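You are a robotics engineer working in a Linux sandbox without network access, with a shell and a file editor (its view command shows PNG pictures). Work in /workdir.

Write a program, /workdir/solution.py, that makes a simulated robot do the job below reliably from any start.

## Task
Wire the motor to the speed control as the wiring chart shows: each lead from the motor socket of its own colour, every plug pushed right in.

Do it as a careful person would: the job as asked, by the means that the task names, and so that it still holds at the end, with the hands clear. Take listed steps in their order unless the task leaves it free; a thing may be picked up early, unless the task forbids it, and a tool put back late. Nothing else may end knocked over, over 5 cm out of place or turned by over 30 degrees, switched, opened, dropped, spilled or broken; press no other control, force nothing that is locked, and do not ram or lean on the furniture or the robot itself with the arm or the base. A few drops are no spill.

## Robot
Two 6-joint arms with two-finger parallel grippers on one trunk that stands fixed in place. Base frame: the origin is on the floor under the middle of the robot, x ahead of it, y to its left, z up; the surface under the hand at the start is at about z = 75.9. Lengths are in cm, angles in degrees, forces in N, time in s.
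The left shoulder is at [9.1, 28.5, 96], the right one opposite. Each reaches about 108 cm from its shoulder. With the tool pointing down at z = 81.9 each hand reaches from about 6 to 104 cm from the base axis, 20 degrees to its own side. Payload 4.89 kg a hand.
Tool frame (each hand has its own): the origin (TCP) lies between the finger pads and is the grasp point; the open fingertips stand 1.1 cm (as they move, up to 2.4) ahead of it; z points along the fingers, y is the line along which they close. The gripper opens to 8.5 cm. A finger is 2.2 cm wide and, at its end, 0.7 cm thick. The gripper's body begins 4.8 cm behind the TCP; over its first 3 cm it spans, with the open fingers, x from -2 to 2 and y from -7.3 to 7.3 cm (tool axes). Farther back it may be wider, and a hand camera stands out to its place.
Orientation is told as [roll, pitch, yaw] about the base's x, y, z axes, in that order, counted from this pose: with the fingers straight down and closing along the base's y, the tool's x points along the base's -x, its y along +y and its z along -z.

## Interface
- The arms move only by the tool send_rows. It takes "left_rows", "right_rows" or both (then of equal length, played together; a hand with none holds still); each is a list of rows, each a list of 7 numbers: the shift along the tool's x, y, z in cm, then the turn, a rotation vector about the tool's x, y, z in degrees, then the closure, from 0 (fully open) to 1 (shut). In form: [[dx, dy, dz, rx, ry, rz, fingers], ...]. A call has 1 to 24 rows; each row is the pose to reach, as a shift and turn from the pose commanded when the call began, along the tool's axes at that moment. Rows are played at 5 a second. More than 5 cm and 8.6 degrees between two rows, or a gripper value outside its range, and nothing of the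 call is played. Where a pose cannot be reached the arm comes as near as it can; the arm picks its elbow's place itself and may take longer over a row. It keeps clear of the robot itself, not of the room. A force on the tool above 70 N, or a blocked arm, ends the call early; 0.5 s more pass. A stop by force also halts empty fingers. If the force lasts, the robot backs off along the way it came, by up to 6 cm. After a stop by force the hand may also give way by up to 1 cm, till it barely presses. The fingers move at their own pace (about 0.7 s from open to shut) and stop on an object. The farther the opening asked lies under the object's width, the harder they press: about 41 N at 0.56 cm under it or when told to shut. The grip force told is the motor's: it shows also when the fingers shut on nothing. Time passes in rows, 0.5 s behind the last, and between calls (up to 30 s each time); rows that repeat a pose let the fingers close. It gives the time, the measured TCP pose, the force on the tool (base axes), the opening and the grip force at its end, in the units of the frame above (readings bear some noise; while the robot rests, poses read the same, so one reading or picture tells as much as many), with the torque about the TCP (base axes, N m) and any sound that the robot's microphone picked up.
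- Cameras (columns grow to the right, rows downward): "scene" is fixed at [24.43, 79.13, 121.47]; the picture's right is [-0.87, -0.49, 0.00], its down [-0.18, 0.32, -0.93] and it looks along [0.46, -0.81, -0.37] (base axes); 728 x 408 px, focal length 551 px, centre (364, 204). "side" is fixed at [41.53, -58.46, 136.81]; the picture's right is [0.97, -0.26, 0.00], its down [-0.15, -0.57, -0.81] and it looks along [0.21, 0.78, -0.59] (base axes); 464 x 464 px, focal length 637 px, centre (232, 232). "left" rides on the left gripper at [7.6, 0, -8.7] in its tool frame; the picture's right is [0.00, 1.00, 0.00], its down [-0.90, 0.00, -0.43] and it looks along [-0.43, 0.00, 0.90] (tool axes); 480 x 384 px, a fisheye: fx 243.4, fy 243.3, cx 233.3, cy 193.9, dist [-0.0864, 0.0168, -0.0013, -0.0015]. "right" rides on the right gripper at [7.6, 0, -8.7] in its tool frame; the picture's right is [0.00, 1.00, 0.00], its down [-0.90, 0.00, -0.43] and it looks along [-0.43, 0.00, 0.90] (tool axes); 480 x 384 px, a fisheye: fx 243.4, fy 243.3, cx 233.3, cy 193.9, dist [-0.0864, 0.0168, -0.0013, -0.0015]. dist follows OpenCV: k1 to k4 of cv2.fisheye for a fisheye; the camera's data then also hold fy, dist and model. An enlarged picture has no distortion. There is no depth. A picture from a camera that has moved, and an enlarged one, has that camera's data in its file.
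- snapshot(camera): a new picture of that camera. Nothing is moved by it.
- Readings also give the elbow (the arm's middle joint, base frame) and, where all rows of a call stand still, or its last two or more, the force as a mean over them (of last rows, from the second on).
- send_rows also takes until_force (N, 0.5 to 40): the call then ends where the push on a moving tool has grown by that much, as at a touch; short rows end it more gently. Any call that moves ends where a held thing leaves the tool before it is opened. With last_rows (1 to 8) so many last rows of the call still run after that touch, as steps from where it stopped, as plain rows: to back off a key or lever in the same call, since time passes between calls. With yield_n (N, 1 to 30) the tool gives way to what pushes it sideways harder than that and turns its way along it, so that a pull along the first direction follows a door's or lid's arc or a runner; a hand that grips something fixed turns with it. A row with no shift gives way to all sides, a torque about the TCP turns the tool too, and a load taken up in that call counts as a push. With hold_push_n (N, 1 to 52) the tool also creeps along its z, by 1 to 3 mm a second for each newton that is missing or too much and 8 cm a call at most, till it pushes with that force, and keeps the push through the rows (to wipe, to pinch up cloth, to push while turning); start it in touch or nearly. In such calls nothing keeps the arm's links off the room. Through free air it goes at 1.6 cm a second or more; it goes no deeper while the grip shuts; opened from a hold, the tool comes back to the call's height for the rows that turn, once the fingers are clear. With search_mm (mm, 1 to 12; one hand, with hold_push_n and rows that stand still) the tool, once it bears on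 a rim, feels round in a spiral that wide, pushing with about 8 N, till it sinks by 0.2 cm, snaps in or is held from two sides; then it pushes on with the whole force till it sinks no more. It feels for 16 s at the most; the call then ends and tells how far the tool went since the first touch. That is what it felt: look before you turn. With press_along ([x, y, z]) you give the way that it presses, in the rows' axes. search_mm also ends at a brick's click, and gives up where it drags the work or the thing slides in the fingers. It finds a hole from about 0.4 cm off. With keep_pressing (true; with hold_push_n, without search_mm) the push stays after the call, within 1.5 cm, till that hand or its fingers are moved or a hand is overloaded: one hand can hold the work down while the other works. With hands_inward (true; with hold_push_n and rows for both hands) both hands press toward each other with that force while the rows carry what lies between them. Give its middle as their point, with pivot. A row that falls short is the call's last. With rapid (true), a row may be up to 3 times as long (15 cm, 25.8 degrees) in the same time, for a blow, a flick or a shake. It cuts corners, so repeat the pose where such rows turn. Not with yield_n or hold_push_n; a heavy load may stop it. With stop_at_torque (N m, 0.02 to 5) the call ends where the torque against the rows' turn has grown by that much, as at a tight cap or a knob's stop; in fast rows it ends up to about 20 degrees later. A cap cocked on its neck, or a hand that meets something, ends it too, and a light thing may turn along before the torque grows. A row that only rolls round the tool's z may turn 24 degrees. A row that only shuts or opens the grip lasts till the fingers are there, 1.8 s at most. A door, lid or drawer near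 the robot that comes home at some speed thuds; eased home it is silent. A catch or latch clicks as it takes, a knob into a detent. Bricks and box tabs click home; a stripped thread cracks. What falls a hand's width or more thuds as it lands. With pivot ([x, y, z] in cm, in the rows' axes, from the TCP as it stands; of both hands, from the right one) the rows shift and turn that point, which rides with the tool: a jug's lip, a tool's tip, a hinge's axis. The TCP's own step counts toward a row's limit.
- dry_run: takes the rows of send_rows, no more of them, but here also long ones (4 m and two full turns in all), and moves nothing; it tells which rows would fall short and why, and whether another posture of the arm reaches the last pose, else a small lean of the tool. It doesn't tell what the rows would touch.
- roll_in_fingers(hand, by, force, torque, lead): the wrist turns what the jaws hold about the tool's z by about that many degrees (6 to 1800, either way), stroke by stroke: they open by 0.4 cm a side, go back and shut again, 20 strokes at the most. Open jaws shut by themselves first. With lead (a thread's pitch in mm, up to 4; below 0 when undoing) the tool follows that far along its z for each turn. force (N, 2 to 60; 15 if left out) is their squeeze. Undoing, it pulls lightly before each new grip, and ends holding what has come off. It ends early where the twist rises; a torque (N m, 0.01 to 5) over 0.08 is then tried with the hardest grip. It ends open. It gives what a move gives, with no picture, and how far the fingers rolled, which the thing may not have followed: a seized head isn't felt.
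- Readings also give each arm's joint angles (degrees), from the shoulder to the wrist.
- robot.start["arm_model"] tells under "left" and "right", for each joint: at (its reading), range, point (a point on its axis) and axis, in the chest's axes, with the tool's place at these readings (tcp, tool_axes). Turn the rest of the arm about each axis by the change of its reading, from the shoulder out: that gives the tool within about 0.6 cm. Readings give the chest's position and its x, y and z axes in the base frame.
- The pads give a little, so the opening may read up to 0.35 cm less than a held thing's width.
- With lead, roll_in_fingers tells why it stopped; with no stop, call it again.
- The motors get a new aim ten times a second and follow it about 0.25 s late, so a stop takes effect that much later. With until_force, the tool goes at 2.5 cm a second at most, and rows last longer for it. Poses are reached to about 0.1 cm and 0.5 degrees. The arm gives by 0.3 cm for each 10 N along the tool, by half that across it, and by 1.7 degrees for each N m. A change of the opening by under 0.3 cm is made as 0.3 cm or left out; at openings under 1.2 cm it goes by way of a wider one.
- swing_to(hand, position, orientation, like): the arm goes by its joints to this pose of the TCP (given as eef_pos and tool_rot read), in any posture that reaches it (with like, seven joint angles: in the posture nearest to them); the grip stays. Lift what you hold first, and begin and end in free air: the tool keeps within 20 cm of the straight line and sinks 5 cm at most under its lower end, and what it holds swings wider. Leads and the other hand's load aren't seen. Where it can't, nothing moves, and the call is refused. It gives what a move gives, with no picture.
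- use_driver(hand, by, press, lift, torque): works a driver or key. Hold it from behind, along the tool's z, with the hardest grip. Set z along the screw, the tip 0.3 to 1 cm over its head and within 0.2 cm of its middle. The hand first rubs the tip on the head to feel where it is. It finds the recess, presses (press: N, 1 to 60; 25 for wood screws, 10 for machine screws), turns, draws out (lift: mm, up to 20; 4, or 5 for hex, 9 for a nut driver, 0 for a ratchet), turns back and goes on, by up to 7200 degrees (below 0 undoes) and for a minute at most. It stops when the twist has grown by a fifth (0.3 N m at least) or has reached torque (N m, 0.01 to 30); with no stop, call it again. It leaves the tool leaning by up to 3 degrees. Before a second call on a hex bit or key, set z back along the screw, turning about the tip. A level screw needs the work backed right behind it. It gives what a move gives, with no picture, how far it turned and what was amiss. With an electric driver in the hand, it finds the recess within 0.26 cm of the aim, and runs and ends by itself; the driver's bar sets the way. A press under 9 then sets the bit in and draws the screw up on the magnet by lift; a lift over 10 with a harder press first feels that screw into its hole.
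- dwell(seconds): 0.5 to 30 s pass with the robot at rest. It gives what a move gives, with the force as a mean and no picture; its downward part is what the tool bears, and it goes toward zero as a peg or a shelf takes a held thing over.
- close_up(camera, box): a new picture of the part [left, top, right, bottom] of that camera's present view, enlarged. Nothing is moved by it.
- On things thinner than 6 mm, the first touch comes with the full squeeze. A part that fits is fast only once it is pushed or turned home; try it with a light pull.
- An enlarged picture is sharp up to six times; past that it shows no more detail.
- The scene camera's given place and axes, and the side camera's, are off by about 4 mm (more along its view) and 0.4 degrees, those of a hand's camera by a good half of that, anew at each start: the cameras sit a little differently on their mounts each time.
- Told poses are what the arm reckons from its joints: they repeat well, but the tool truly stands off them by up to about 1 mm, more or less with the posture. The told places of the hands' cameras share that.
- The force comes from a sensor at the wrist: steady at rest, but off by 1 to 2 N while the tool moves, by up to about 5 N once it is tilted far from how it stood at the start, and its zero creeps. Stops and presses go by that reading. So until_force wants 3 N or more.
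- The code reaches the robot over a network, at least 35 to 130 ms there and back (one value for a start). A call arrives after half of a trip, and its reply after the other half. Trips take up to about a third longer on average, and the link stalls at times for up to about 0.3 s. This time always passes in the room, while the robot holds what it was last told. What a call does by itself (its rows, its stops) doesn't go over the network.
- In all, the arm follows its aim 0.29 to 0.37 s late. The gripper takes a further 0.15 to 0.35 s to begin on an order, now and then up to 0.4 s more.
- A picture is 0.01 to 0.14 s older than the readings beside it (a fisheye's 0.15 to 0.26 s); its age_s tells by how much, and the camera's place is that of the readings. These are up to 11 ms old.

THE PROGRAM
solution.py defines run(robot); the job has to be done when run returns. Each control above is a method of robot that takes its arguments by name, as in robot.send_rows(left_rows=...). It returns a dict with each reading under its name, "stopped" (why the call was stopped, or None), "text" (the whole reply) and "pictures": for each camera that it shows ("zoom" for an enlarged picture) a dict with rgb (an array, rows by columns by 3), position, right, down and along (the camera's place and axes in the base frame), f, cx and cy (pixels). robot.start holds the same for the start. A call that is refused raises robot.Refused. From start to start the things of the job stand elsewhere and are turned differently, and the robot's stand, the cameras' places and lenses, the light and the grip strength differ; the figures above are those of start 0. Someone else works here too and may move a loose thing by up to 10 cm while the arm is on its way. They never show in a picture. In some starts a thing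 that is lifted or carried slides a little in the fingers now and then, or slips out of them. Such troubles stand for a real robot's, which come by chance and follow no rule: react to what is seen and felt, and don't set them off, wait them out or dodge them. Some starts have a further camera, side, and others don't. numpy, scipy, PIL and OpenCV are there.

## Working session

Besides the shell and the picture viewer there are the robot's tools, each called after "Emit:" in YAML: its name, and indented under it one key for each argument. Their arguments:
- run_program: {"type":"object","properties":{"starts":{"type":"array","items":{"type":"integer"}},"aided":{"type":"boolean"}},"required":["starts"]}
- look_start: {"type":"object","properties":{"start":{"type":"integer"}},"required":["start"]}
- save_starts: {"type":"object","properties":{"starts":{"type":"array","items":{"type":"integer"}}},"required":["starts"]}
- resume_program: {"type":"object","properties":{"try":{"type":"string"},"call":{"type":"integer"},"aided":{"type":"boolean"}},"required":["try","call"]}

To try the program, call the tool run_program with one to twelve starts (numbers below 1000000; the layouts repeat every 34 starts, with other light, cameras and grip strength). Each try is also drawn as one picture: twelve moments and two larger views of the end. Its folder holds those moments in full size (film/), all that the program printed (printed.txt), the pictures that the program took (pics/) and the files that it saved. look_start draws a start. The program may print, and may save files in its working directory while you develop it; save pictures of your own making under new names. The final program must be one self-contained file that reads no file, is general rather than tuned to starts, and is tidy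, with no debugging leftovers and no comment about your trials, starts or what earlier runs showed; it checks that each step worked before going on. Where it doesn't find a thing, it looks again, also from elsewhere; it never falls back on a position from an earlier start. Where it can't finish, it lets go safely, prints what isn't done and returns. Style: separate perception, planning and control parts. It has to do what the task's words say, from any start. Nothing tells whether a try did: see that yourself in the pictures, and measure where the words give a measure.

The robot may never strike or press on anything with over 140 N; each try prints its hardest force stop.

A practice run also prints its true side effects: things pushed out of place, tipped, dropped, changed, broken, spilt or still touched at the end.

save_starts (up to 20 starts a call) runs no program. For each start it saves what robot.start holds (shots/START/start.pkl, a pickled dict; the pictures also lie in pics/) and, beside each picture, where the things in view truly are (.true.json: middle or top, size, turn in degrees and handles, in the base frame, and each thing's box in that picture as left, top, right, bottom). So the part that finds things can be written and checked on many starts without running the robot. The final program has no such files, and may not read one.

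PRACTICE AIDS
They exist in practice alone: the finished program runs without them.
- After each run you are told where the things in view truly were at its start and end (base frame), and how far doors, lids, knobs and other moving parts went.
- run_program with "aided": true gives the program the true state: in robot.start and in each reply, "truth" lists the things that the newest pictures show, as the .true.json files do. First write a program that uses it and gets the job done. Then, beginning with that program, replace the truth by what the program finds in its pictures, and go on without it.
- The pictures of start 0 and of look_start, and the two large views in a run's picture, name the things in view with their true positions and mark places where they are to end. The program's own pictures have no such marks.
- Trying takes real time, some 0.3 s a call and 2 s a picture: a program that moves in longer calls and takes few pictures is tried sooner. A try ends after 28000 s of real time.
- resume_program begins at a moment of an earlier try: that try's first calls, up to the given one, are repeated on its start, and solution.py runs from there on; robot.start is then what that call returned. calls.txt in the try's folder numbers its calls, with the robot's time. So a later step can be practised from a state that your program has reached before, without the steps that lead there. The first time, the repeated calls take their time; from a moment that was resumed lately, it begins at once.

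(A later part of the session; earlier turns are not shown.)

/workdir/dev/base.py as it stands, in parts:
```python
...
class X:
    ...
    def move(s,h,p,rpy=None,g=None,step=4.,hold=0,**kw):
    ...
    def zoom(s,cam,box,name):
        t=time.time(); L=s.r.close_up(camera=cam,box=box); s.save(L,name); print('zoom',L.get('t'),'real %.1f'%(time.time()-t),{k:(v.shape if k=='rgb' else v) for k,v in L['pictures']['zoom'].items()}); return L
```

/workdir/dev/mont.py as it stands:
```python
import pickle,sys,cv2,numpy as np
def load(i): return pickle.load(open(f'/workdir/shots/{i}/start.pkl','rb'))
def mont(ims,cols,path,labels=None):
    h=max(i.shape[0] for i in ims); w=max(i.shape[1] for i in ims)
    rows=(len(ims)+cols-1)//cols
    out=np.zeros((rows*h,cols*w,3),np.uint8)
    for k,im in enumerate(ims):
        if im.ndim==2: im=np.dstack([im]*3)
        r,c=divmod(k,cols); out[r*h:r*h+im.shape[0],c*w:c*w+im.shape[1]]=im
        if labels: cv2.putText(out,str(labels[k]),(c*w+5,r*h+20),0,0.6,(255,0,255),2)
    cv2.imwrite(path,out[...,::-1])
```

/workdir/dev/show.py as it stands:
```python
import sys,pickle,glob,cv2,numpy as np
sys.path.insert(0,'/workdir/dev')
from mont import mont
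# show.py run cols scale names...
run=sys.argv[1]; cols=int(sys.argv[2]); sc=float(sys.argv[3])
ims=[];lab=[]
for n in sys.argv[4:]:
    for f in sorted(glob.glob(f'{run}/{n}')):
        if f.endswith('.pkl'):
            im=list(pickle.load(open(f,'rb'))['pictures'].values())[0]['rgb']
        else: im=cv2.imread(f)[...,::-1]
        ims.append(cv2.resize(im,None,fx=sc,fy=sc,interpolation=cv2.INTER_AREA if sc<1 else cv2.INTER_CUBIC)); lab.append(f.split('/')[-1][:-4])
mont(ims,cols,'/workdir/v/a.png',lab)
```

View /workdir/v/a.png

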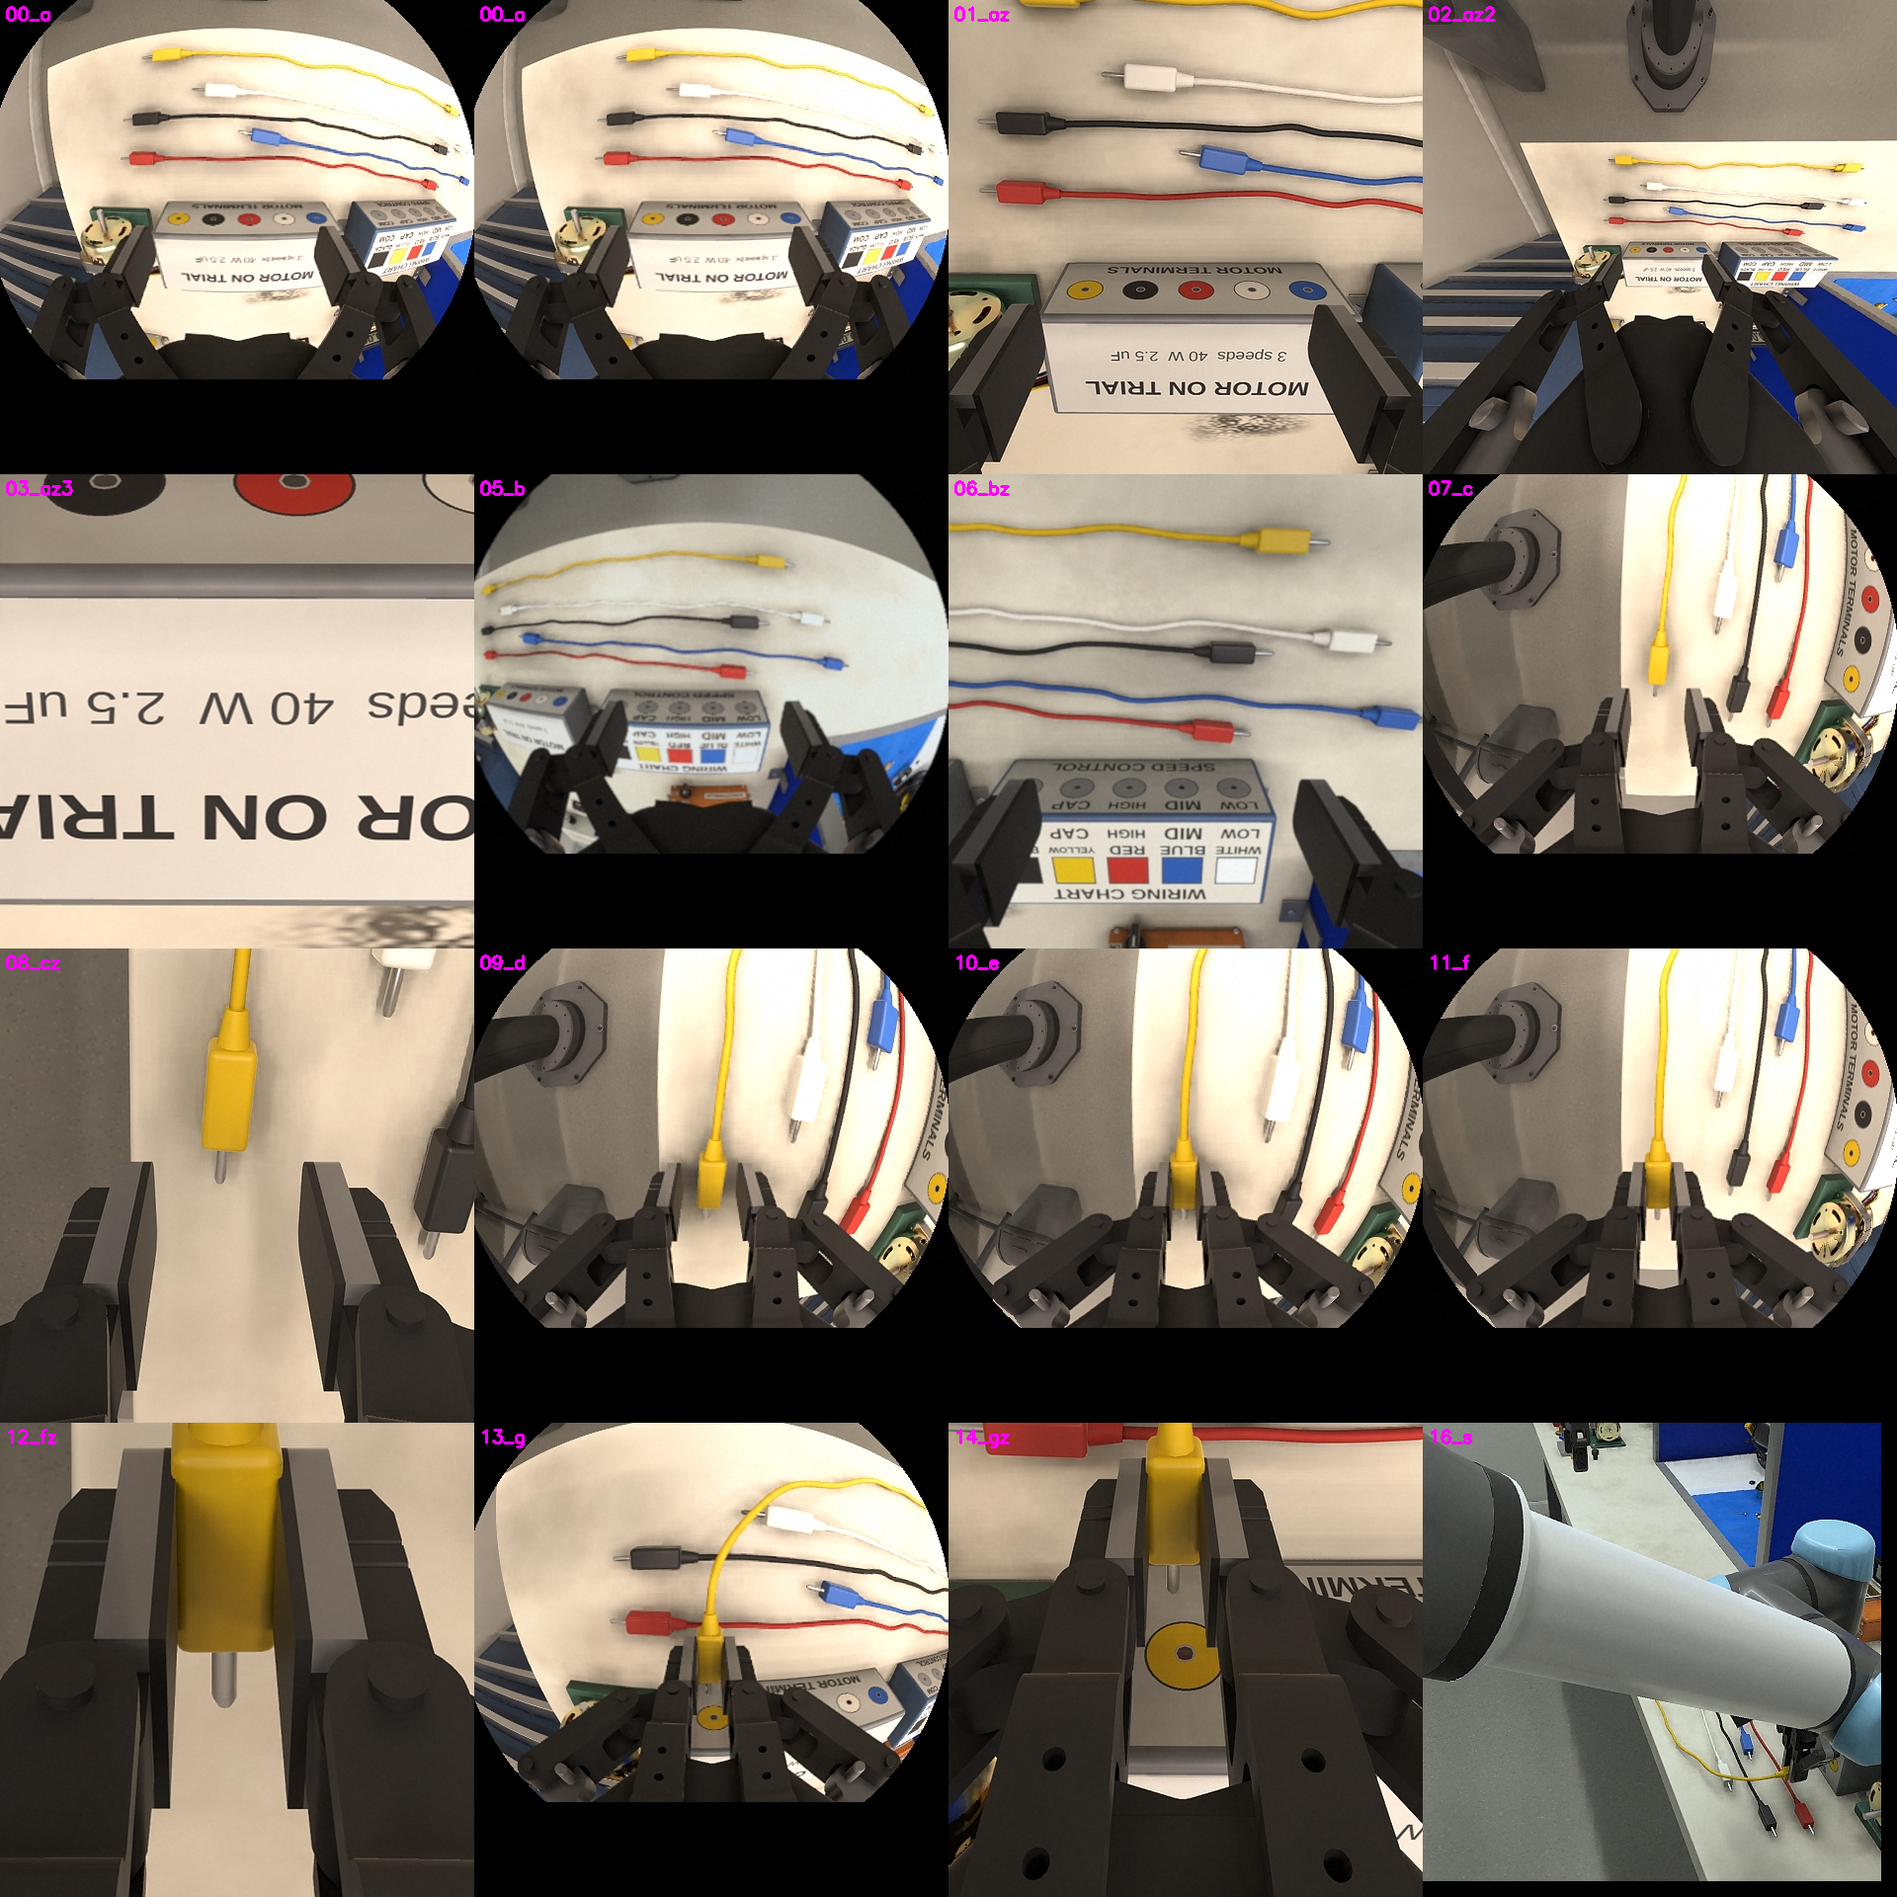

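```bash
cd /workdir
cat dev/base.py > solution.py; cat >> solution.py <<'E'
def run(robot):
    x=X(robot)
    k=0
    def views(h,y0):
        for p,rpy in [([72,y0,92],[0,0,0]),([76,y0,90],[0,-25,0]),([72,y0,84],[0,-35,0]),([80,y0,96],[0,25,0]),([72,y0-6,86],[0,-30,15]),([72,y0+6,86],[0,-30,-15])]:
            x.move(h,p,rpy,hold=2)
            x.zoom(h,[110,60,360,310],h+'box')
        x.move(h,[62,y0,100],[0,0,0])
    views('right',-5)
    x.move('right',[60,-30,100],[0,0,0])
    views('left',21)
    # plug close-ups
    for p,rpy in [([68,29,86],[0,25,0]),([62,28,80],[0,0,0]),([62,29,82],[0,0,90]),([62,34,84],[0,25,90])]:
        x.move('left',p,rpy,hold=2)
        x.zoom('left',[160,140,310,290],'plug')
E
```

```text
(no output)
```

Emit:
run_program:
  starts: [0]

```text
start 0: the program ran to its end; ended at 45 s after 35 calls; force stops 0; side effects: none; picture: runs/004_start0/film.png
truly, at the start (base frame, cm): yellow patch lead middle [61.5, 8.6, 76.2]; yellow plug middle [62.1, 29.1, 76.5], turned 67.0 degrees; yellow plug middle [60.8, -11.9, 76.5], turned -87.0 degrees; white patch lead middle [66.6, 13.9, 76.2]; white plug middle [68.1, 34.3, 76.5], turned 70.0 degrees; white plug middle [65.0, -6.6, 76.5], turned -98.0 degrees; black patch lead middle [68.3, 6.1, 76.2]; black plug middle [68.9, 26.6, 76.5], turned 77.0 degrees; black plug middle [67.5, -14.4, 76.5], turned -89.0 degrees; blue patch lead middle [72.0, 18.3, 76.2]; blue plug middle [73.7, 38.8, 76.5], turned 130.0 degrees; blue plug middle [69.8, -2.0, 76.5], turned -123.0 degrees; red patch lead middle [73.0, 5.2, 76.2]; red plug middle [74.8, 25.6, 76.5], turned 102.0 degrees; red plug middle [72.0, -15.3, 76.5], turned -102.0 degrees
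truly, at the end (base frame, cm): yellow patch lead middle [61.5, 8.6, 76.2]; yellow plug middle [62.1, 29.1, 76.5], turned 67.0 degrees; yellow plug middle [60.8, -11.9, 76.5], turned -87.0 degrees; white patch lead middle [66.6, 13.9, 76.2]; white plug middle [68.1, 34.3, 76.5], turned 70.0 degrees; white plug middle [65.0, -6.6, 76.5], turned -98.0 degrees; black patch lead middle [68.3, 6.1, 76.2]; black plug middle [68.9, 26.6, 76.5], turned 77.0 degrees; black plug middle [67.5, -14.4, 76.5], turned -89.0 degrees; blue patch lead middle [72.0, 18.3, 76.2]; blue plug middle [73.7, 38.8, 76.5], turned 130.0 degrees; blue plug middle [69.8, -2.0, 76.5], turned -123.0 degrees; red patch lead middle [73.0, 5.2, 76.2]; red plug middle [74.8, 25.6, 76.5], turned 102.0 degrees; red plug middle [72.0, -15.3, 76.5], turned -102.0 degrees; meter switch middle [96.6, 19.0, 78.2], turned to 0.0 degrees (shut 0.0, open 90.0)
truly, parts that move: meter switch turns from 0 (shut) to 90 (open) degrees: 0 at the start, 0 to 0 on the way, 0 at the end
al 3.1
zoom None real 1.9 {'position': array([61.93, 12.14, 88.69]), 'right': array([-0.2615,  0.9651, -0.018 ]), 'down': array([0.5007, 0.1515, 0.8523]), 'along': array([ 0.8252,  0.2138, -0.5228]), 'f': 348.0, 'cx': 235.5, 'cy': 262.3, 'age_s': 0.205, 'rgb': (480, 480, 3)}
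move left [72 27 86] 6 -> 32.7 [72.62, 27.05, 85.55] [0.8, -33.2, -15.4] F [0.3, 1.5, 0.2] [-0.13, 0.07, -0.15] w 8.53 0.0 None [] real 1.9
zoom None real 1.5 {'position': array([61.92, 29.91, 88.69]), 'right': array([0.2566, 0.9664, 0.0126]), 'down': array([ 0.5003, -0.1441,  0.8538]), 'along': array([ 0.8269, -0.2128, -0.5205]), 'f': 348.0, 'cx': 235.5, 'cy': 262.3, 'age_s': 0.192, 'rgb': (480, 480, 3)}
move left [ 62  21 100] 5 -> 34.6 [61.74, 21.06, 98.96] [0.1, -3.6, 0.0] F [0.2, -0.3, -0.1] [0.04, 0.04, 0.0] w 8.53 0.1 None [] real 1.7
move left [68 29 86] 7 -> 36.7 [68.62, 29.05, 85.3] [-0.1, 21.8, 0.0] F [-0.2, -0.9, 0.5] [0.09, -0.08, -0.02] w 8.53 0.0 None [] real 1.9
zoom None real 1.8 {'position': array([64.84, 29.07, 96.16]), 'right': array([-8.e-04,  1.e+00, -4.e-04]), 'down': array([9.979e-01, 7.000e-04, 6.510e-02]), 'along': array([ 6.510e-02, -3.000e-04, -9.979e-01]), 'f': 694.5, 'cx': 233.8, 'cy': 167.8, 'age_s': 0.205, 'rgb': (480, 480, 3)}
move left [62 28 80] 6 -> 38.8 [62.95, 27.96, 78.95] [0.0, -3.1, 0.0] F [-0.2, -0.1, 0.3] [0.02, -0.02, 0.03] w 8.53 0.0 None [] real 2.2
zoom None real 1.2 {'position': array([54.95, 27.98, 87.2 ]), 'right': array([-1.1e-03,  1.0e+00,  9.0e-04]), 'down': array([8.782e-01, 6.000e-04, 4.784e-01]), 'along': array([ 0.4784,  0.0013, -0.8782]), 'f': 694.5, 'cx': 233.8, 'cy': 167.8, 'age_s': 0.202, 'rgb': (480, 480, 3)}
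move left [62 29 82] 14 -> 42.5 [62.82, 29.01, 80.92] [-3.2, 0.2, 89.9] F [0.2, 0.0, -0.2] [0.02, 0.02, -0.01] w 8.53 0.1 None [] real 2.9
zoom None real 1.7 {'position': array([62.35, 21.49, 89.63]), 'right': array([-9.984e-01,  8.000e-04, -5.620e-02]), 'down': array([-0.0234,  0.9035,  0.4279]), 'along': array([ 0.0511,  0.4285, -0.9021]), 'f': 694.5, 'cx': 233.8, 'cy': 167.8, 'age_s': 0.185, 'rgb': (480, 480, 3)}
move left [62 34 84] 6 -> 44.6 [62.73, 34.0, 82.95] [-3.6, 25.0, 88.4] F [-1.1, 0.8, 0.9] [-0.04, -0.14, 0.04] w 8.53 0.0 None [] real 1.9
zoom None real 1.2 {'position': array([62.11, 30.84, 94.01]), 'right': array([-0.9984,  0.0011, -0.0565]), 'down': array([5.0e-04, 1.0e+00, 9.3e-03]), 'along': array([ 0.0565,  0.0091, -0.9983]), 'f': 694.5, 'cx': 233.8, 'cy': 167.8, 'age_s': 0.185, 'rgb': (480, 480, 3)}
```

```bash
cd /workdir; grep "^move" runs/004_start0/printed.txt | cut -c1-150 | head -16; python3 dev/show.py runs/004_start0 4 1 '*.pkl'
```

```text
move right [72 -5 92] 8 -> 2.3 [72.02, -5.01, 91.98] [0.0, 0.0, 0.0] F [0.1, -0.3, -0.4] [0.04, 0.01, 0.01] w 8.53 0.0 None [] real 2.5
move right [76 -5 90] 6 -> 4.6 [76.0, -4.96, 89.98] [-0.2, -25.2, 0.1] F [-0.6, -0.5, 0.0] [0.04, -0.11, -0.05] w 8.53 0.0 None [] real 2.4
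move right [72 -5 84] 4 -> 6.2 [71.97, -4.98, 83.99] [0.2, -35.1, 0.0] F [-0.5, -0.7, 0.2] [0.06, -0.1, -0.05] w 8.53 0.1 None [] real 1.7
move right [80 -5 96] 10 -> 8.8 [79.05, -5.07, 94.57] [0.0, 17.7, -0.1] F [0.5, -0.3, -0.3] [0.07, 0.08, 0.03] w 8.53 0.1 None [] real 2.6
move right [ 72 -11  86] 10 -> 11.8 [72.32, -11.03, 83.63] [-2.0, -36.7, 16.3] F [-0.6, -0.3, -0.2] [-0.01, -0.12, -0.11] w 8.53 0.2 None [] real 2.4
move right [72  1 86] 6 -> 13.9 [72.29, 0.96, 83.63] [2.5, -37.0, -16.4] F [-0.7, -0.8, -0.3] [0.07, -0.16, -0.02] w 8.53 0.1 None [] real 2.2
move right [ 62  -5 100] 5 -> 15.7 [60.58, -5.0, 96.33] [0.2, -7.5, 0.1] F [-0.3, 0.0, -0.5] [0.0, -0.04, -0.03] w 8.53 0.0 None [] real 2.0
move right [ 60 -30 100] 7 -> 17.8 [58.61, -30.0, 96.01] [0.3, -7.3, 0.0] F [-0.6, -0.5, 0.0] [0.07, -0.1, -0.01] w 8.53 0.0 None [] real 2.4
move left [72 21 92] 10 -> 20.6 [71.97, 20.96, 92.01] [0.0, 0.0, 0.0] F [0.0, 0.0, -0.3] [0.0, 0.0, 0.02] w 8.53 0.1 None [] real 3.6
move left [76 21 90] 6 -> 22.6 [75.96, 20.99, 90.02] [0.1, -25.0, -0.1] F [0.0, 1.4, -0.7] [-0.16, -0.03, -0.09] w 8.53 0.0 None [] real 2.1
move left [72 21 84] 4 -> 24.5 [72.01, 21.02, 84.01] [0.1, -35.0, -0.1] F [0.4, 1.3, -0.6] [-0.11, 0.01, -0.11] w 8.53 0.1 None [] real 2.3
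move left [80 21 96] 10 -> 27.8 [79.74, 20.93, 96.13] [-0.1, 21.7, -0.1] F [1.4, -0.4, -0.2] [0.02, 0.1, -0.01] w 8.53 0.1 stopped in row 10 (left han
move left [72 15 86] 10 -> 30.7 [72.6, 14.98, 85.51] [-1.3, -33.0, 15.8] F [0.1, 1.6, -0.9] [-0.12, -0.02, -0.12] w 8.53 0.0 None [] real 3.1
move left [72 27 86] 6 -> 32.7 [72.62, 27.05, 85.55] [0.8, -33.2, -15.4] F [0.3, 1.5, 0.2] [-0.13, 0.07, -0.15] w 8.53 0.0 None [] real 1.9
move left [ 62  21 100] 5 -> 34.6 [61.74, 21.06, 98.96] [0.1, -3.6, 0.0] F [0.2, -0.3, -0.1] [0.04, 0.04, 0.0] w 8.53 0.1 None [] real 1.7
move left [68 29 86] 7 -> 36.7 [68.62, 29.05, 85.3] [-0.1, 21.8, 0.0] F [-0.2, -0.9, 0.5] [0.09, -0.08, -0.02] w 8.53 0.0 None [] real 1.9
```

View /workdir/v/a.png

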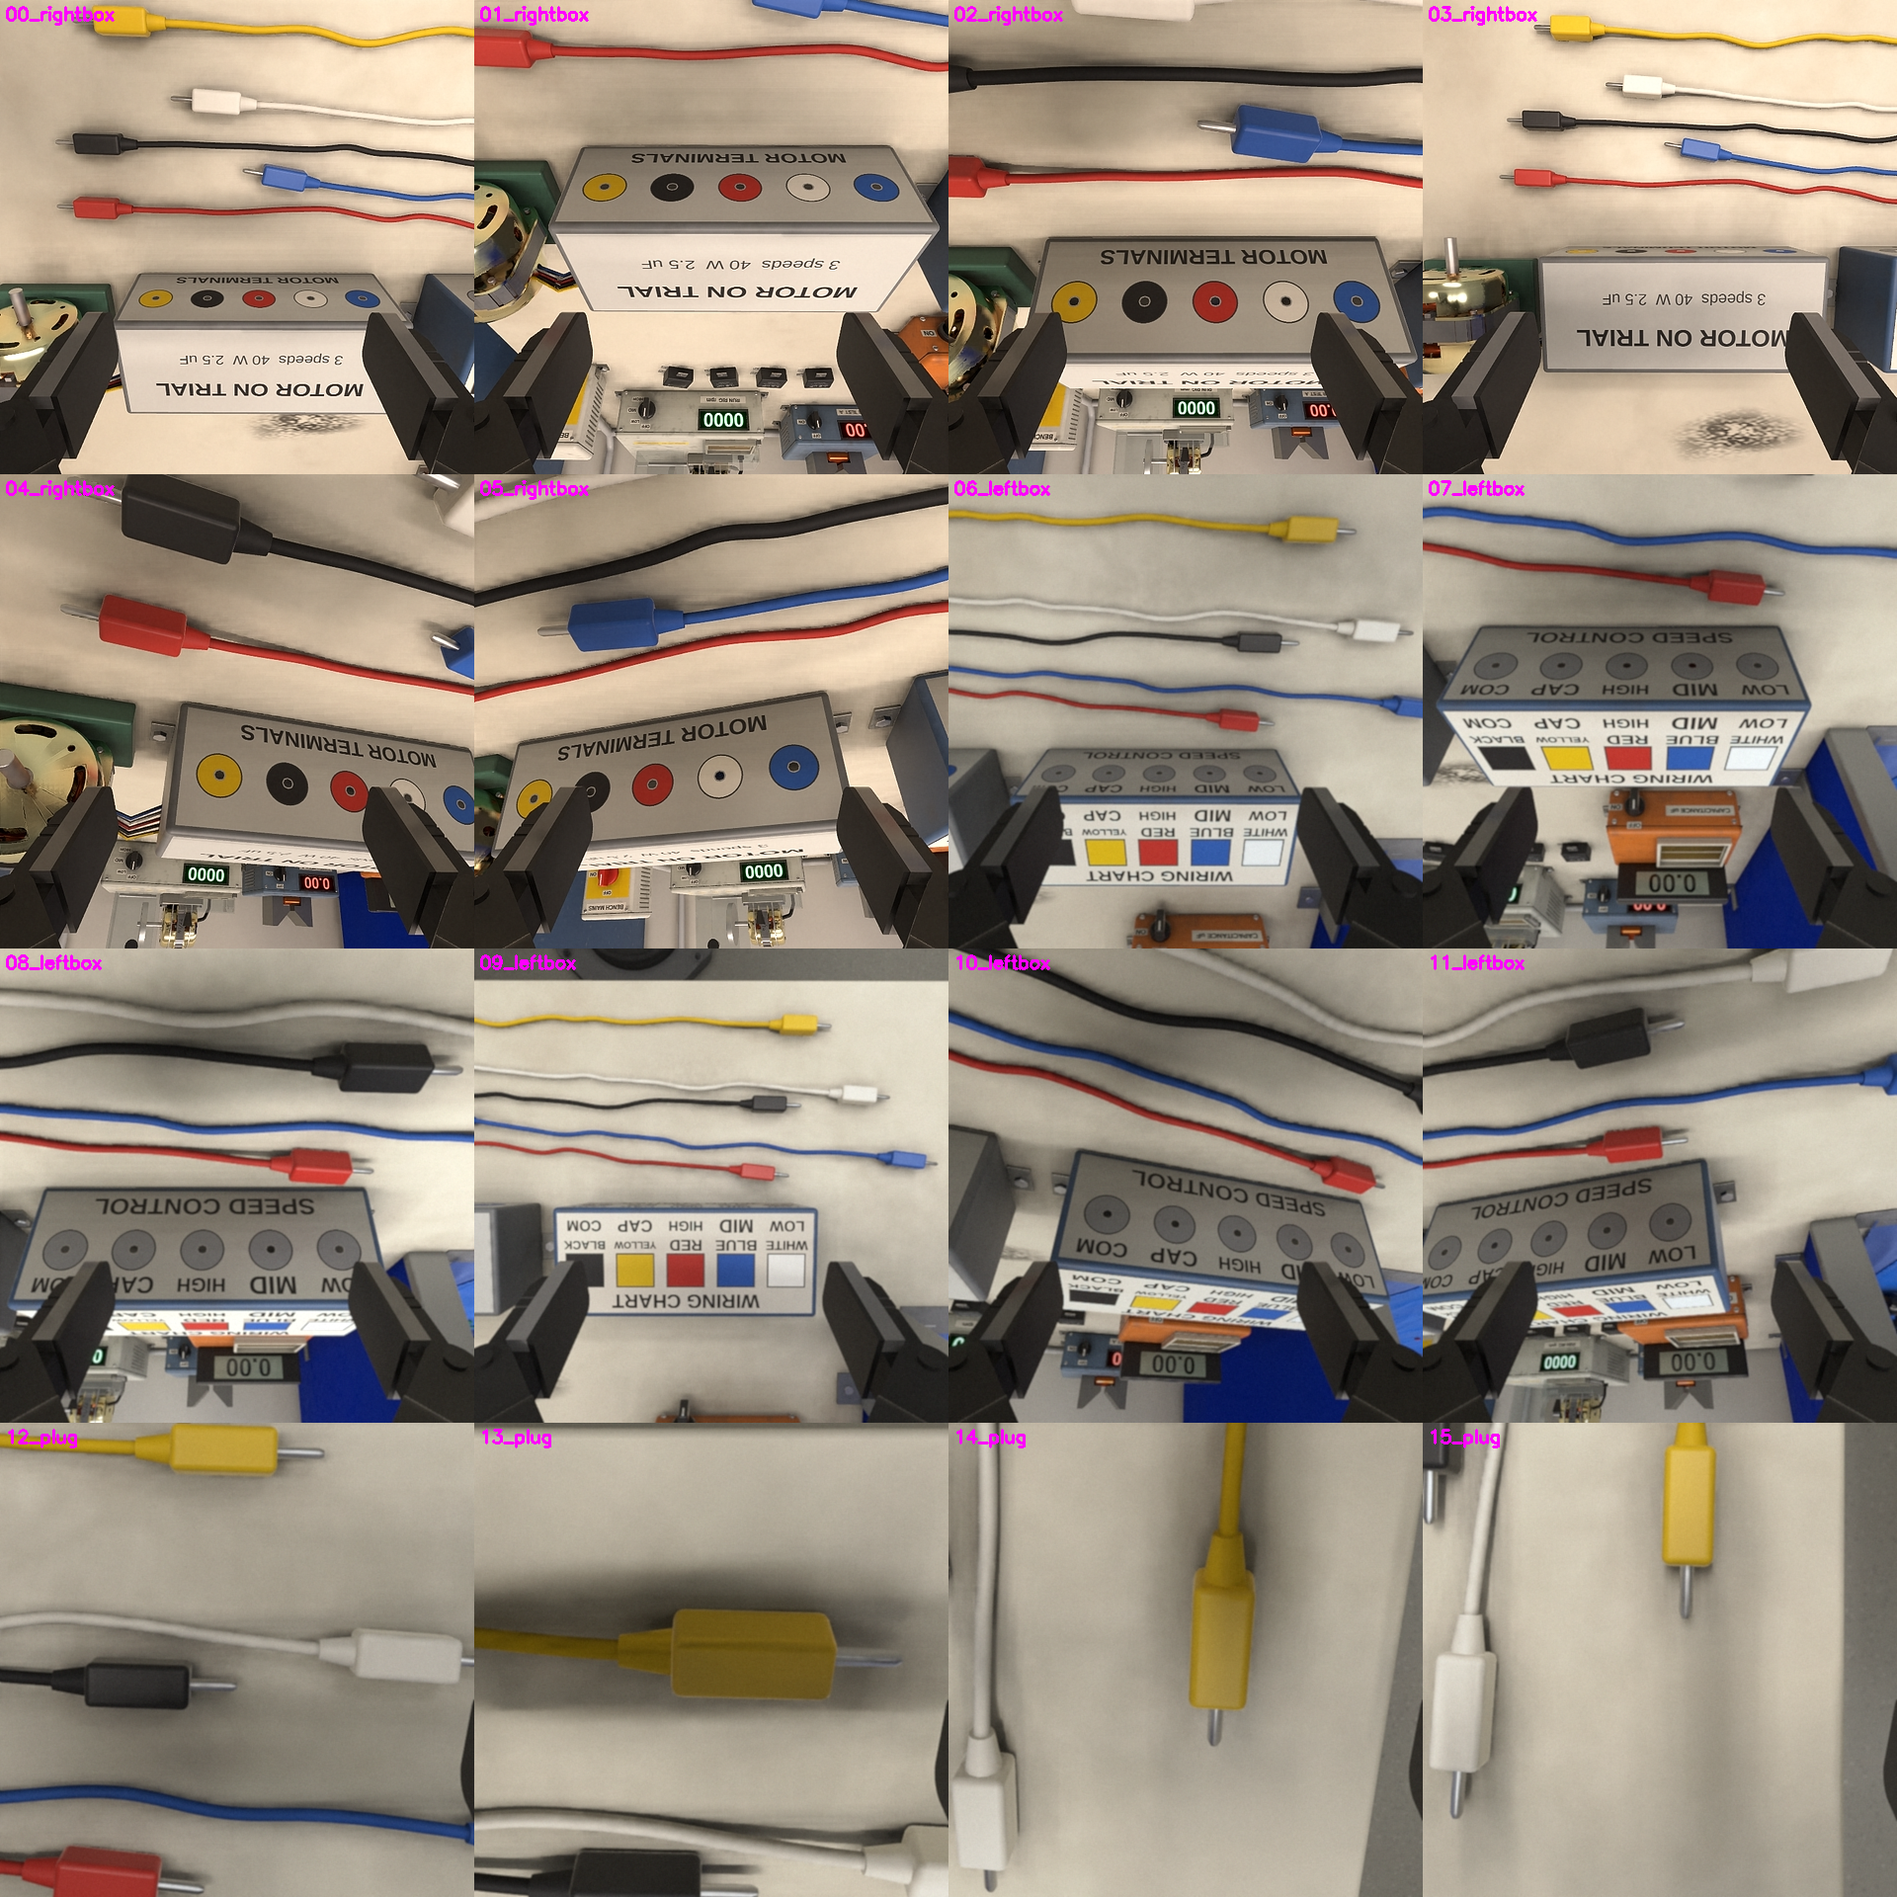

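```bash
cd /workdir; cat > dev/geo.py <<'E'
import numpy as np,pickle,glob,cv2
def pic(f): return list(pickle.load(open(glob.glob(f)[0],'rb'))['pictures'].values())[0]
def ray(p,u,v):
    d=p['right']*(u-p['cx'])/p['f']+p['down']*(v-p['cy'])/p['f']+p['along']; return d/np.linalg.norm(d)
def proj(p,X):
    d=np.asarray(X)-p['position']; z=d@p['along']; return np.stack([p['cx']+p['f']*(d@p['right'])/z,p['cy']+p['f']*(d@p['down'])/z],-1)
def tri(obs):
    A=np.zeros((3,3));b=np.zeros(3)
    for p,u,v in obs:
        d=ray(p,u,v);M=np.eye(3)-np.outer(d,d);A+=M;b+=M@p['position']
    X=np.linalg.solve(A,b); return X,[np.round(proj(p,X)-[u,v],1).tolist() for p,u,v in obs]
def rect(p,o,a,b,w,h,s):
    U,V=np.meshgrid(np.arange(int(w*s))/s,np.arange(int(h*s))/s)
    X=np.array(o)+U[...,None]*np.array(a)+V[...,None]*np.array(b)
    q=proj(p,X).astype(np.float32)-0.5
    return cv2.remap(p['rgb'],q[...,0],q[...,1],cv2.INTER_CUBIC)
def grid(im,s,x0=0,y0=0):
    im=im.copy()
    for k in range(0,int(im.shape[1]/s)+1): cv2.line(im,(int(k*s),0),(int(k*s),8),(255,0,255),1); cv2.putText(im,str(k+x0),(int(k*s),20),0,0.35,(255,0,255))
    for k in range(0,int(im.shape[0]/s)+1): cv2.line(im,(0,int(k*s)),(8,int(k*s)),(255,0,255),1); cv2.putText(im,str(k+y0),(10,int(k*s)+4),0,0.35,(255,0,255))
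    return im
E
cat > /tmp/t.py <<'E'
import sys; sys.path.insert(0,'dev')
from geo import *; from mont import mont
np.set_printoptions(precision=3,suppress=True)
P=[pic('runs/004_start0/%02d_*'%i) for i in range(16)]
def off(i,u,v): return (P[i],u-480*(i%4)+.5,v-480*(i//4)+.5)
print('yellow',tri([off(0,157,302),off(1,611.5,188.5),off(2,1087,305),off(4,221.5,784),off(5,541,808)]))
print('red',tri([off(0,262,302),off(1,749,188.5),off(2,1229.5,305),off(4,354,800.5),off(5,660.5,793.5)]))
print('blue',tri([off(0,366,302),off(1,887,188.5),off(2,1373.5,304.5),off(4,466.5,815),off(5,803,775.5)]))
print('COM',tri([off(6,1071,782.5),off(7,1514,673.5),off(8,65.5,1265),off(10,1120.5,1228.5),off(11,1461,1267.5)]))
print('HIGH',tri([off(6,1173,782.5),off(7,1646.5,673.5),off(8,204.5,1265),off(10,1252,1247.5),off(11,1567.5,1253)]))
print('LOW',tri([off(6,1275,782.5),off(7,1779.5,673.5),off(8,343.5,1265),off(10,1364,1265),off(11,1690.5,1236.5)]))
print('red patch',tri([off(6,1172,863),off(7,1648.5,767),off(9,693.5,1285.5)]))
print('blue patch',tri([off(6,1225,863),off(7,1710,767),off(9,744.5,1285.5)]))
E
python3 /tmp/t.py
```

```text
yellow (array([ 77.445, -10.452,  79.839]), [[-0.0, -0.8], [0.9, 1.9], [0.7, -0.0], [-0.5, 0.3], [-1.2, -0.7]])
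red (array([77.35 , -3.123, 79.913]), [[-0.3, -1.4], [0.4, 1.6], [1.0, 0.3], [-1.0, 0.5], [-0.4, -0.8]])
blue (array([77.256,  4.144, 79.978]), [[0.4, -2.1], [0.0, 1.3], [0.1, 0.9], [-1.8, 0.0], [0.4, -0.3]])
COM (array([77.556, 12.338, 79.856]), [[0.1, 0.6], [-0.8, -0.6], [0.1, -0.3], [0.4, -0.3], [-0.0, 0.3]])
HIGH (array([77.597, 19.501, 79.833]), [[0.1, 1.0], [-0.4, -0.5], [0.3, -0.7], [0.6, -0.0], [-0.6, 0.1]])
LOW (array([77.585, 26.677, 79.875]), [[0.1, 1.2], [-0.8, -0.3], [0.3, -0.3], [1.2, -0.6], [-0.5, 0.1]])
red patch (array([81.33 , 19.483, 83.475]), [[-0.8, -1.1], [-1.8, 1.0], [2.3, 0.4]])
blue patch (array([81.313, 22.927, 83.491]), [[-1.3, -1.1], [-1.5, 0.9], [2.4, 0.2]])
```

```bash
cd /workdir; cat > /tmp/t.py <<'E'
import sys; sys.path.insert(0,'dev')
from geo import *; from mont import mont
P=[pic('runs/004_start0/%02d_*'%i) for i in range(16)]
s=40
a=grid(rect(P[7],[77.58,19.5+11,84.9],[0,-1,0],[0,0,-1],22,10,s),s,-11,0)
b=grid(rect(P[1],[77.35,-3.12+11,84.9],[0,-1,0],[0,0,-1],22,10,s),s,-11,0)
c=grid(rect(P[9],[77.58+9,19.5+11,83.4],[0,-1,0],[-1,0,0],22,10,s),s,-11,0)
d=grid(rect(P[7],[77.58+9,19.5+11,83.4],[0,-1,0],[-1,0,0],22,10,s),s,-11,0)
s=100
e=grid(rect(P[15],[62.1-2,29.1-4,77.2],[0,1,0],[1,0,0],8.8,4,s),s,-4,-2)
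f=grid(rect(P[15],[62.1-2,29.1-4,76.55],[0,1,0],[1,0,0],8.8,4,s),s,-4,-2)
mont([a,b,c,d,e,f],2,'v/a.png')
E
python3 /tmp/t.py
```

```text
(no output)
```

View /workdir/v/a.png

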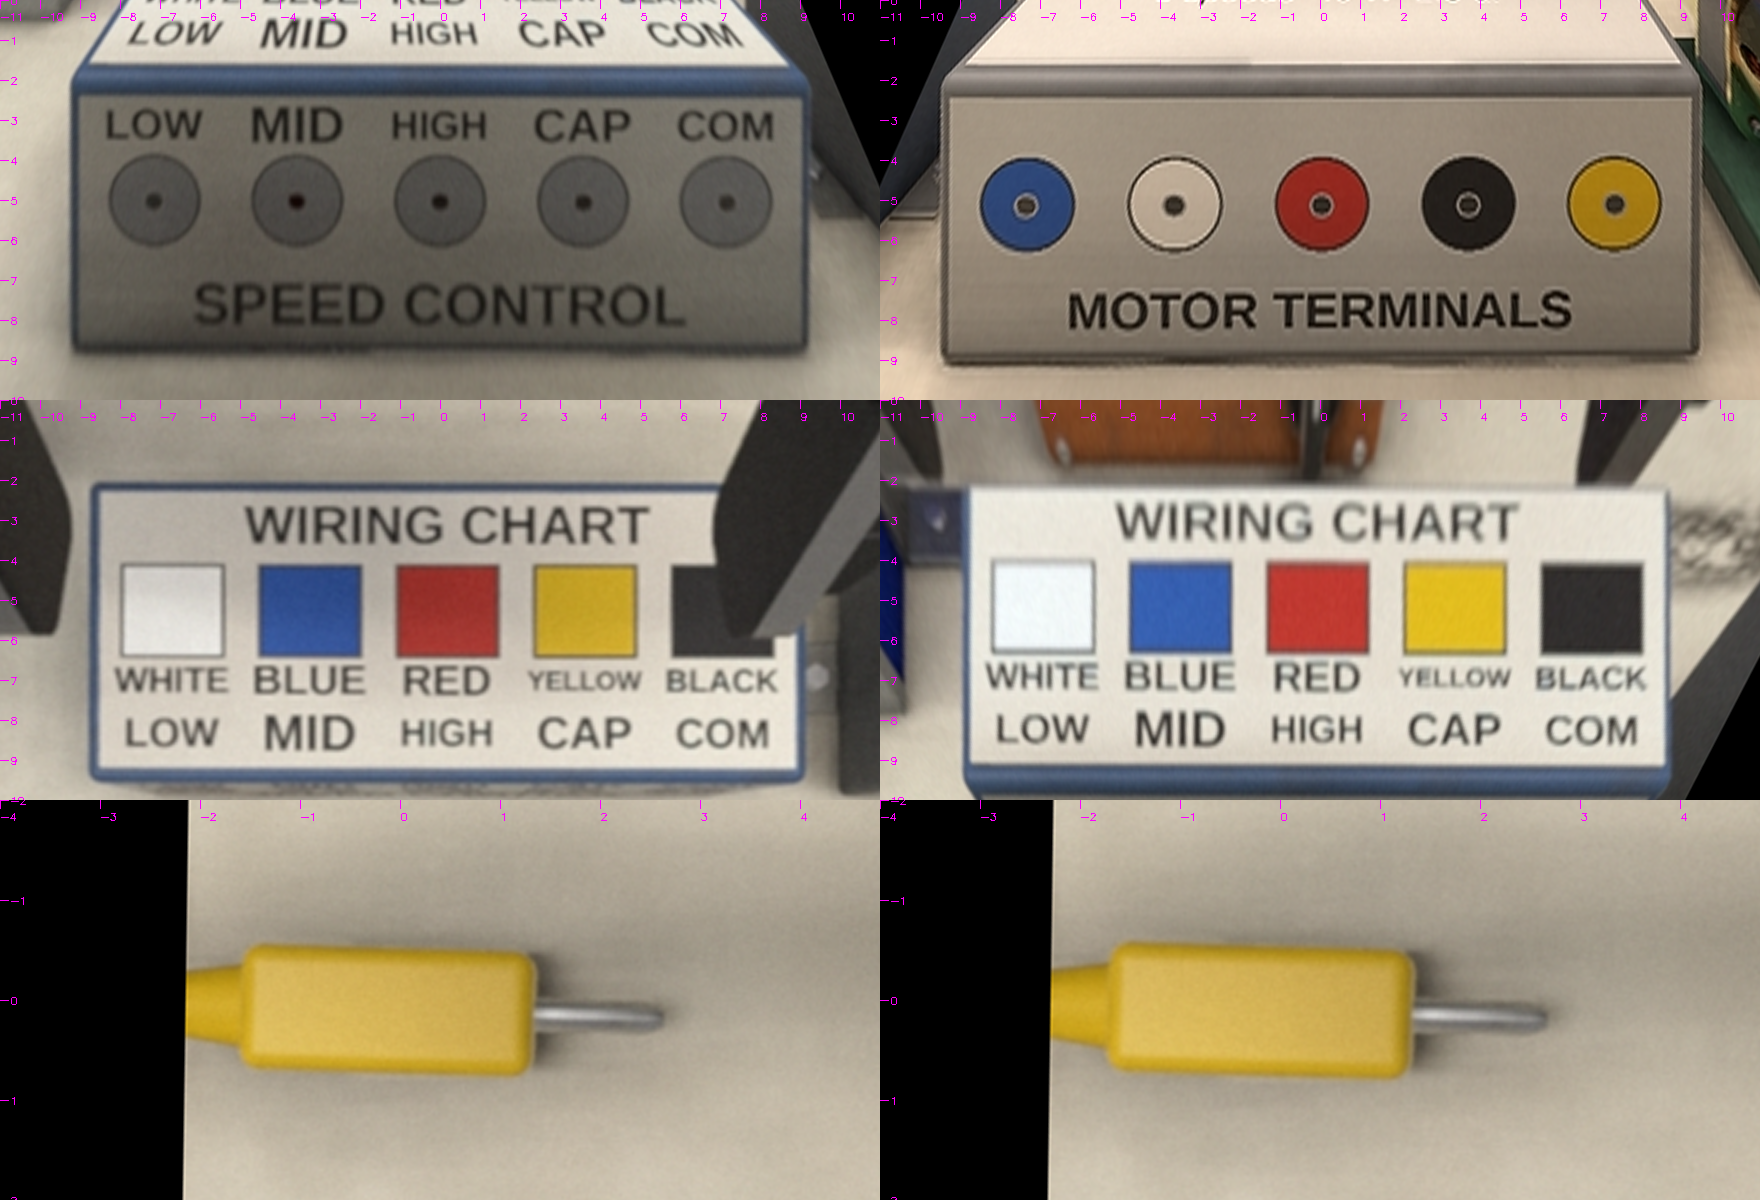

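```bash
cd /workdir
cat dev/base.py > solution.py; cat >> solution.py <<'E'
def run(robot):
    x=X(robot); h='right'; x.g[h]=1
    x.move(h,[74.0,-10.4,81.9],[0,0,0],hold=2)
    x.zoom(h,[200,230,280,310],'pre')
    for xx in np.arange(74.2,76.9,0.2):
        L=x.move(h,[xx,-10.4,81.9],hold=2)
        if L[h+'_wrist_force'][0]<-30: break
    print(L['text'])
    x.zoom(h,[200,230,280,310],'in')
    x.zoom('scene',[320,180,400,230],'sin')
    for xx in np.arange(xx-0.2,74,-0.3):
        L=x.move(h,[xx,-10.4,81.9],hold=2)
    x.zoom(h,[200,230,280,310],'out')
    for dy,dz in [(0.1,0),(0.2,0),(0.3,0),(-0.1,0),(-0.2,0),(0,0.1),(0,0.2),(0,-0.1),(0,-0.2)]:
        x.move(h,[74.0,-10.4+dy,81.9+dz],hold=1)
        print('TRY',dy,dz)
        x.move(h,[76.2,-10.4+dy,81.9+dz],step=0.15,until_force=6)
        x.move(h,[74.0,-10.4+dy,81.9+dz],hold=1,step=0.5)
    x.zoom(h,[200,230,280,310],'out')
E
```

```text
(no output)
```

Emit:
resume_program:
  try: "003_start0"
  call: 23

```text
start 0: the program ran to its end; ended at 87 s after 48 calls; force stops 0; side effects: patch yellow lead b is still touched; picture: runs/005_start0/film.png
truly, at the start (base frame, cm): yellow patch lead middle [61.5, 8.6, 76.2]; yellow plug middle [62.1, 29.1, 76.5], turned 67.0 degrees; yellow plug middle [60.8, -11.9, 76.5], turned -87.0 degrees; white patch lead middle [66.6, 13.9, 76.2]; white plug middle [68.1, 34.3, 76.5], turned 70.0 degrees; white plug middle [65.0, -6.6, 76.5], turned -98.0 degrees; black patch lead middle [68.3, 6.1, 76.2]; black plug middle [68.9, 26.6, 76.5], turned 77.0 degrees; black plug middle [67.5, -14.4, 76.5], turned -89.0 degrees; blue patch lead middle [72.0, 18.3, 76.2]; blue plug middle [73.7, 38.8, 76.5], turned 130.0 degrees; blue plug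 middle [69.8, -2.0, 76.5], turned -123.0 degrees; red patch lead middle [73.0, 5.2, 76.2]; red plug middle [74.8, 25.6, 76.5], turned 102.0 degrees; red plug middle [72.0, -15.3, 76.5], turned -102.0 degrees
truly, at the end (base frame, cm): yellow patch lead middle [63.1, 2.6, 77.0]; yellow plug middle [61.4, 22.3, 76.5], turned 167.0 degrees; yellow plug middle [74.2, -10.4, 79.7], turned -157.0 degrees; white patch lead middle [66.6, 13.9, 76.2]; white plug middle [68.1, 34.3, 76.5], turned 70.0 degrees; white plug middle [65.0, -6.6, 76.5], turned -98.0 degrees; black patch lead middle [68.3, 6.1, 76.2]; black plug middle [68.9, 26.6, 76.5], turned 77.0 degrees; black plug middle [67.5, -14.4, 76.5], turned -89.0 degrees; blue patch lead middle [72.0, 18.3, 76.2]; blue plug middle [73.7, 38.8, 76.5], turned 130.0 degrees; blue plug middle [69.8, -2.0, 76.5], turned -123.0 degrees; red patch lead middle [73.0, 5.2, 76.2]; red plug middle [74.8, 25.6, 76.5], turned 102.0 degrees; red plug middle [72.0, -15.3, 76.5], turned -102.0 degrees; meter switch middle [96.6, 19.0, 78.2], turned to 0.0 degrees (shut 0.0, open 90.0)
truly, parts that move: meter switch turns from 0 (shut) to 90 (open) degrees: 0 at the start, 0 to 0 on the way, 0 at the end
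_tool_rot: [0.4, 0.3, 0.2]
right_wrist_force: [-1.5, -0.1, -0.9]
right_moment: [0.01, -0.02, -0.02]
right_grip_width: 1.3
right_grasp_force: 40.8
right_joint angles: [14.4, 45.8, 0.0, 74.2, 119.8, 89.6, 14.2]
right_elbow: [35.31, -33.79, 125.61]
right joints allow a turn about the tool's z of: [160.0, -190.0]
chest position: [0.01, -0.02, 96.0]
chest axes: [[1.0, 0.0, 0.0], [0.0, 1.0, 0.0], [0.0, 0.0, 1.0]]
stopped in row 7 (right hand): the force on the tool changed by as much as was asked; the commanded pose now lies on the row's line, as far along as the tool got
move right [ 74.  -10.4  81.8] 3 -> 82.0 [74.05, -10.47, 81.79] [0.4, 0.3, 0.2] F [0.1, -0.1, -0.6] [0.04, 0.01, 0.0] w 1.3 40.3 None [] real 2.2
move right [ 74.  -10.4  81.7] 2 -> 83.2 [74.06, -10.46, 81.67] [0.4, 0.3, 0.2] F [0.1, -0.4, -0.2] [0.07, 0.0, 0.0] w 1.3 41.1 None [] real 1.5
TRY 0 -0.2
move right [ 76.2 -10.4  81.7] 15 -> 85.2 [74.61, -10.39, 81.67] [0.4, 0.3, 0.2] F [-1.1, -0.4, -0.4] [0.05, -0.04, 0.0] w 1.3 40.9 stopped in row 7 (right hand): the force on the tool changed by as much as was asked; the commanded pose now lies on the row's line, as far along as the tool got [] real 4.1
t: 85.2
left_eef_pos: [55.09, 39.98, 104.07]
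left_tool_rot: [0.0, 0.0, 0.0]
left_wrist_force: [-0.4, -0.1, 0.2]
left_moment: [0.02, -0.07, 0.0]
left_grip_width: 8.53
left_grasp_force: 0.1
left_joint angles: [-13.5, -0.8, 0.0, 105.9, 105.1, 90.0, -13.5]
left_elbow: [5.6, 41.2, 138.5]
right_eef_pos: [74.61, -10.39, 81.67]
right_tool_rot: [0.4, 0.3, 0.2]
right_wrist_force: [-1.1, -0.4, -0.4]
right_moment: [0.05, -0.04, 0.0]
right_grip_width: 1.3
right_grasp_force: 40.9
right_joint angles: [14.4, 45.9, 0.0, 74.3, 119.9, 89.6, 14.2]
right_elbow: [35.39, -33.7, 125.61]
right joints allow a turn about the tool's z of: [160.0, -190.0]
chest position: [0.01, -0.02, 96.0]
chest axes: [[1.0, 0.0, 0.0], [0.0, 1.0, 0.0], [0.0, 0.0, 1.0]]
stopped in row 7 (right hand): the force on the tool changed by as much as was asked; the commanded pose now lies on the row's line, as far along as the tool got
move right [ 74.  -10.4  81.7] 3 -> 86.6 [74.05, -10.47, 81.65] [0.4, 0.3, 0.2] F [0.4, -0.3, -0.2] [0.06, 0.06, -0.01] w 1.3 40.5 None [] real 2.1
zoom None real 1.2 {'position': array([ 66.54, -10.52,  90.39]), 'right': array([-0.005 ,  1.    ,  0.0069]), 'down': array([0.9052, 0.0015, 0.425 ]), 'along': array([ 0.425 ,  0.0083, -0.9052]), 'f': 1233.1, 'cx': 200.7, 'cy': -184.9, 'age_s': 0.219, 'rgb': (480, 480, 3)}
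```

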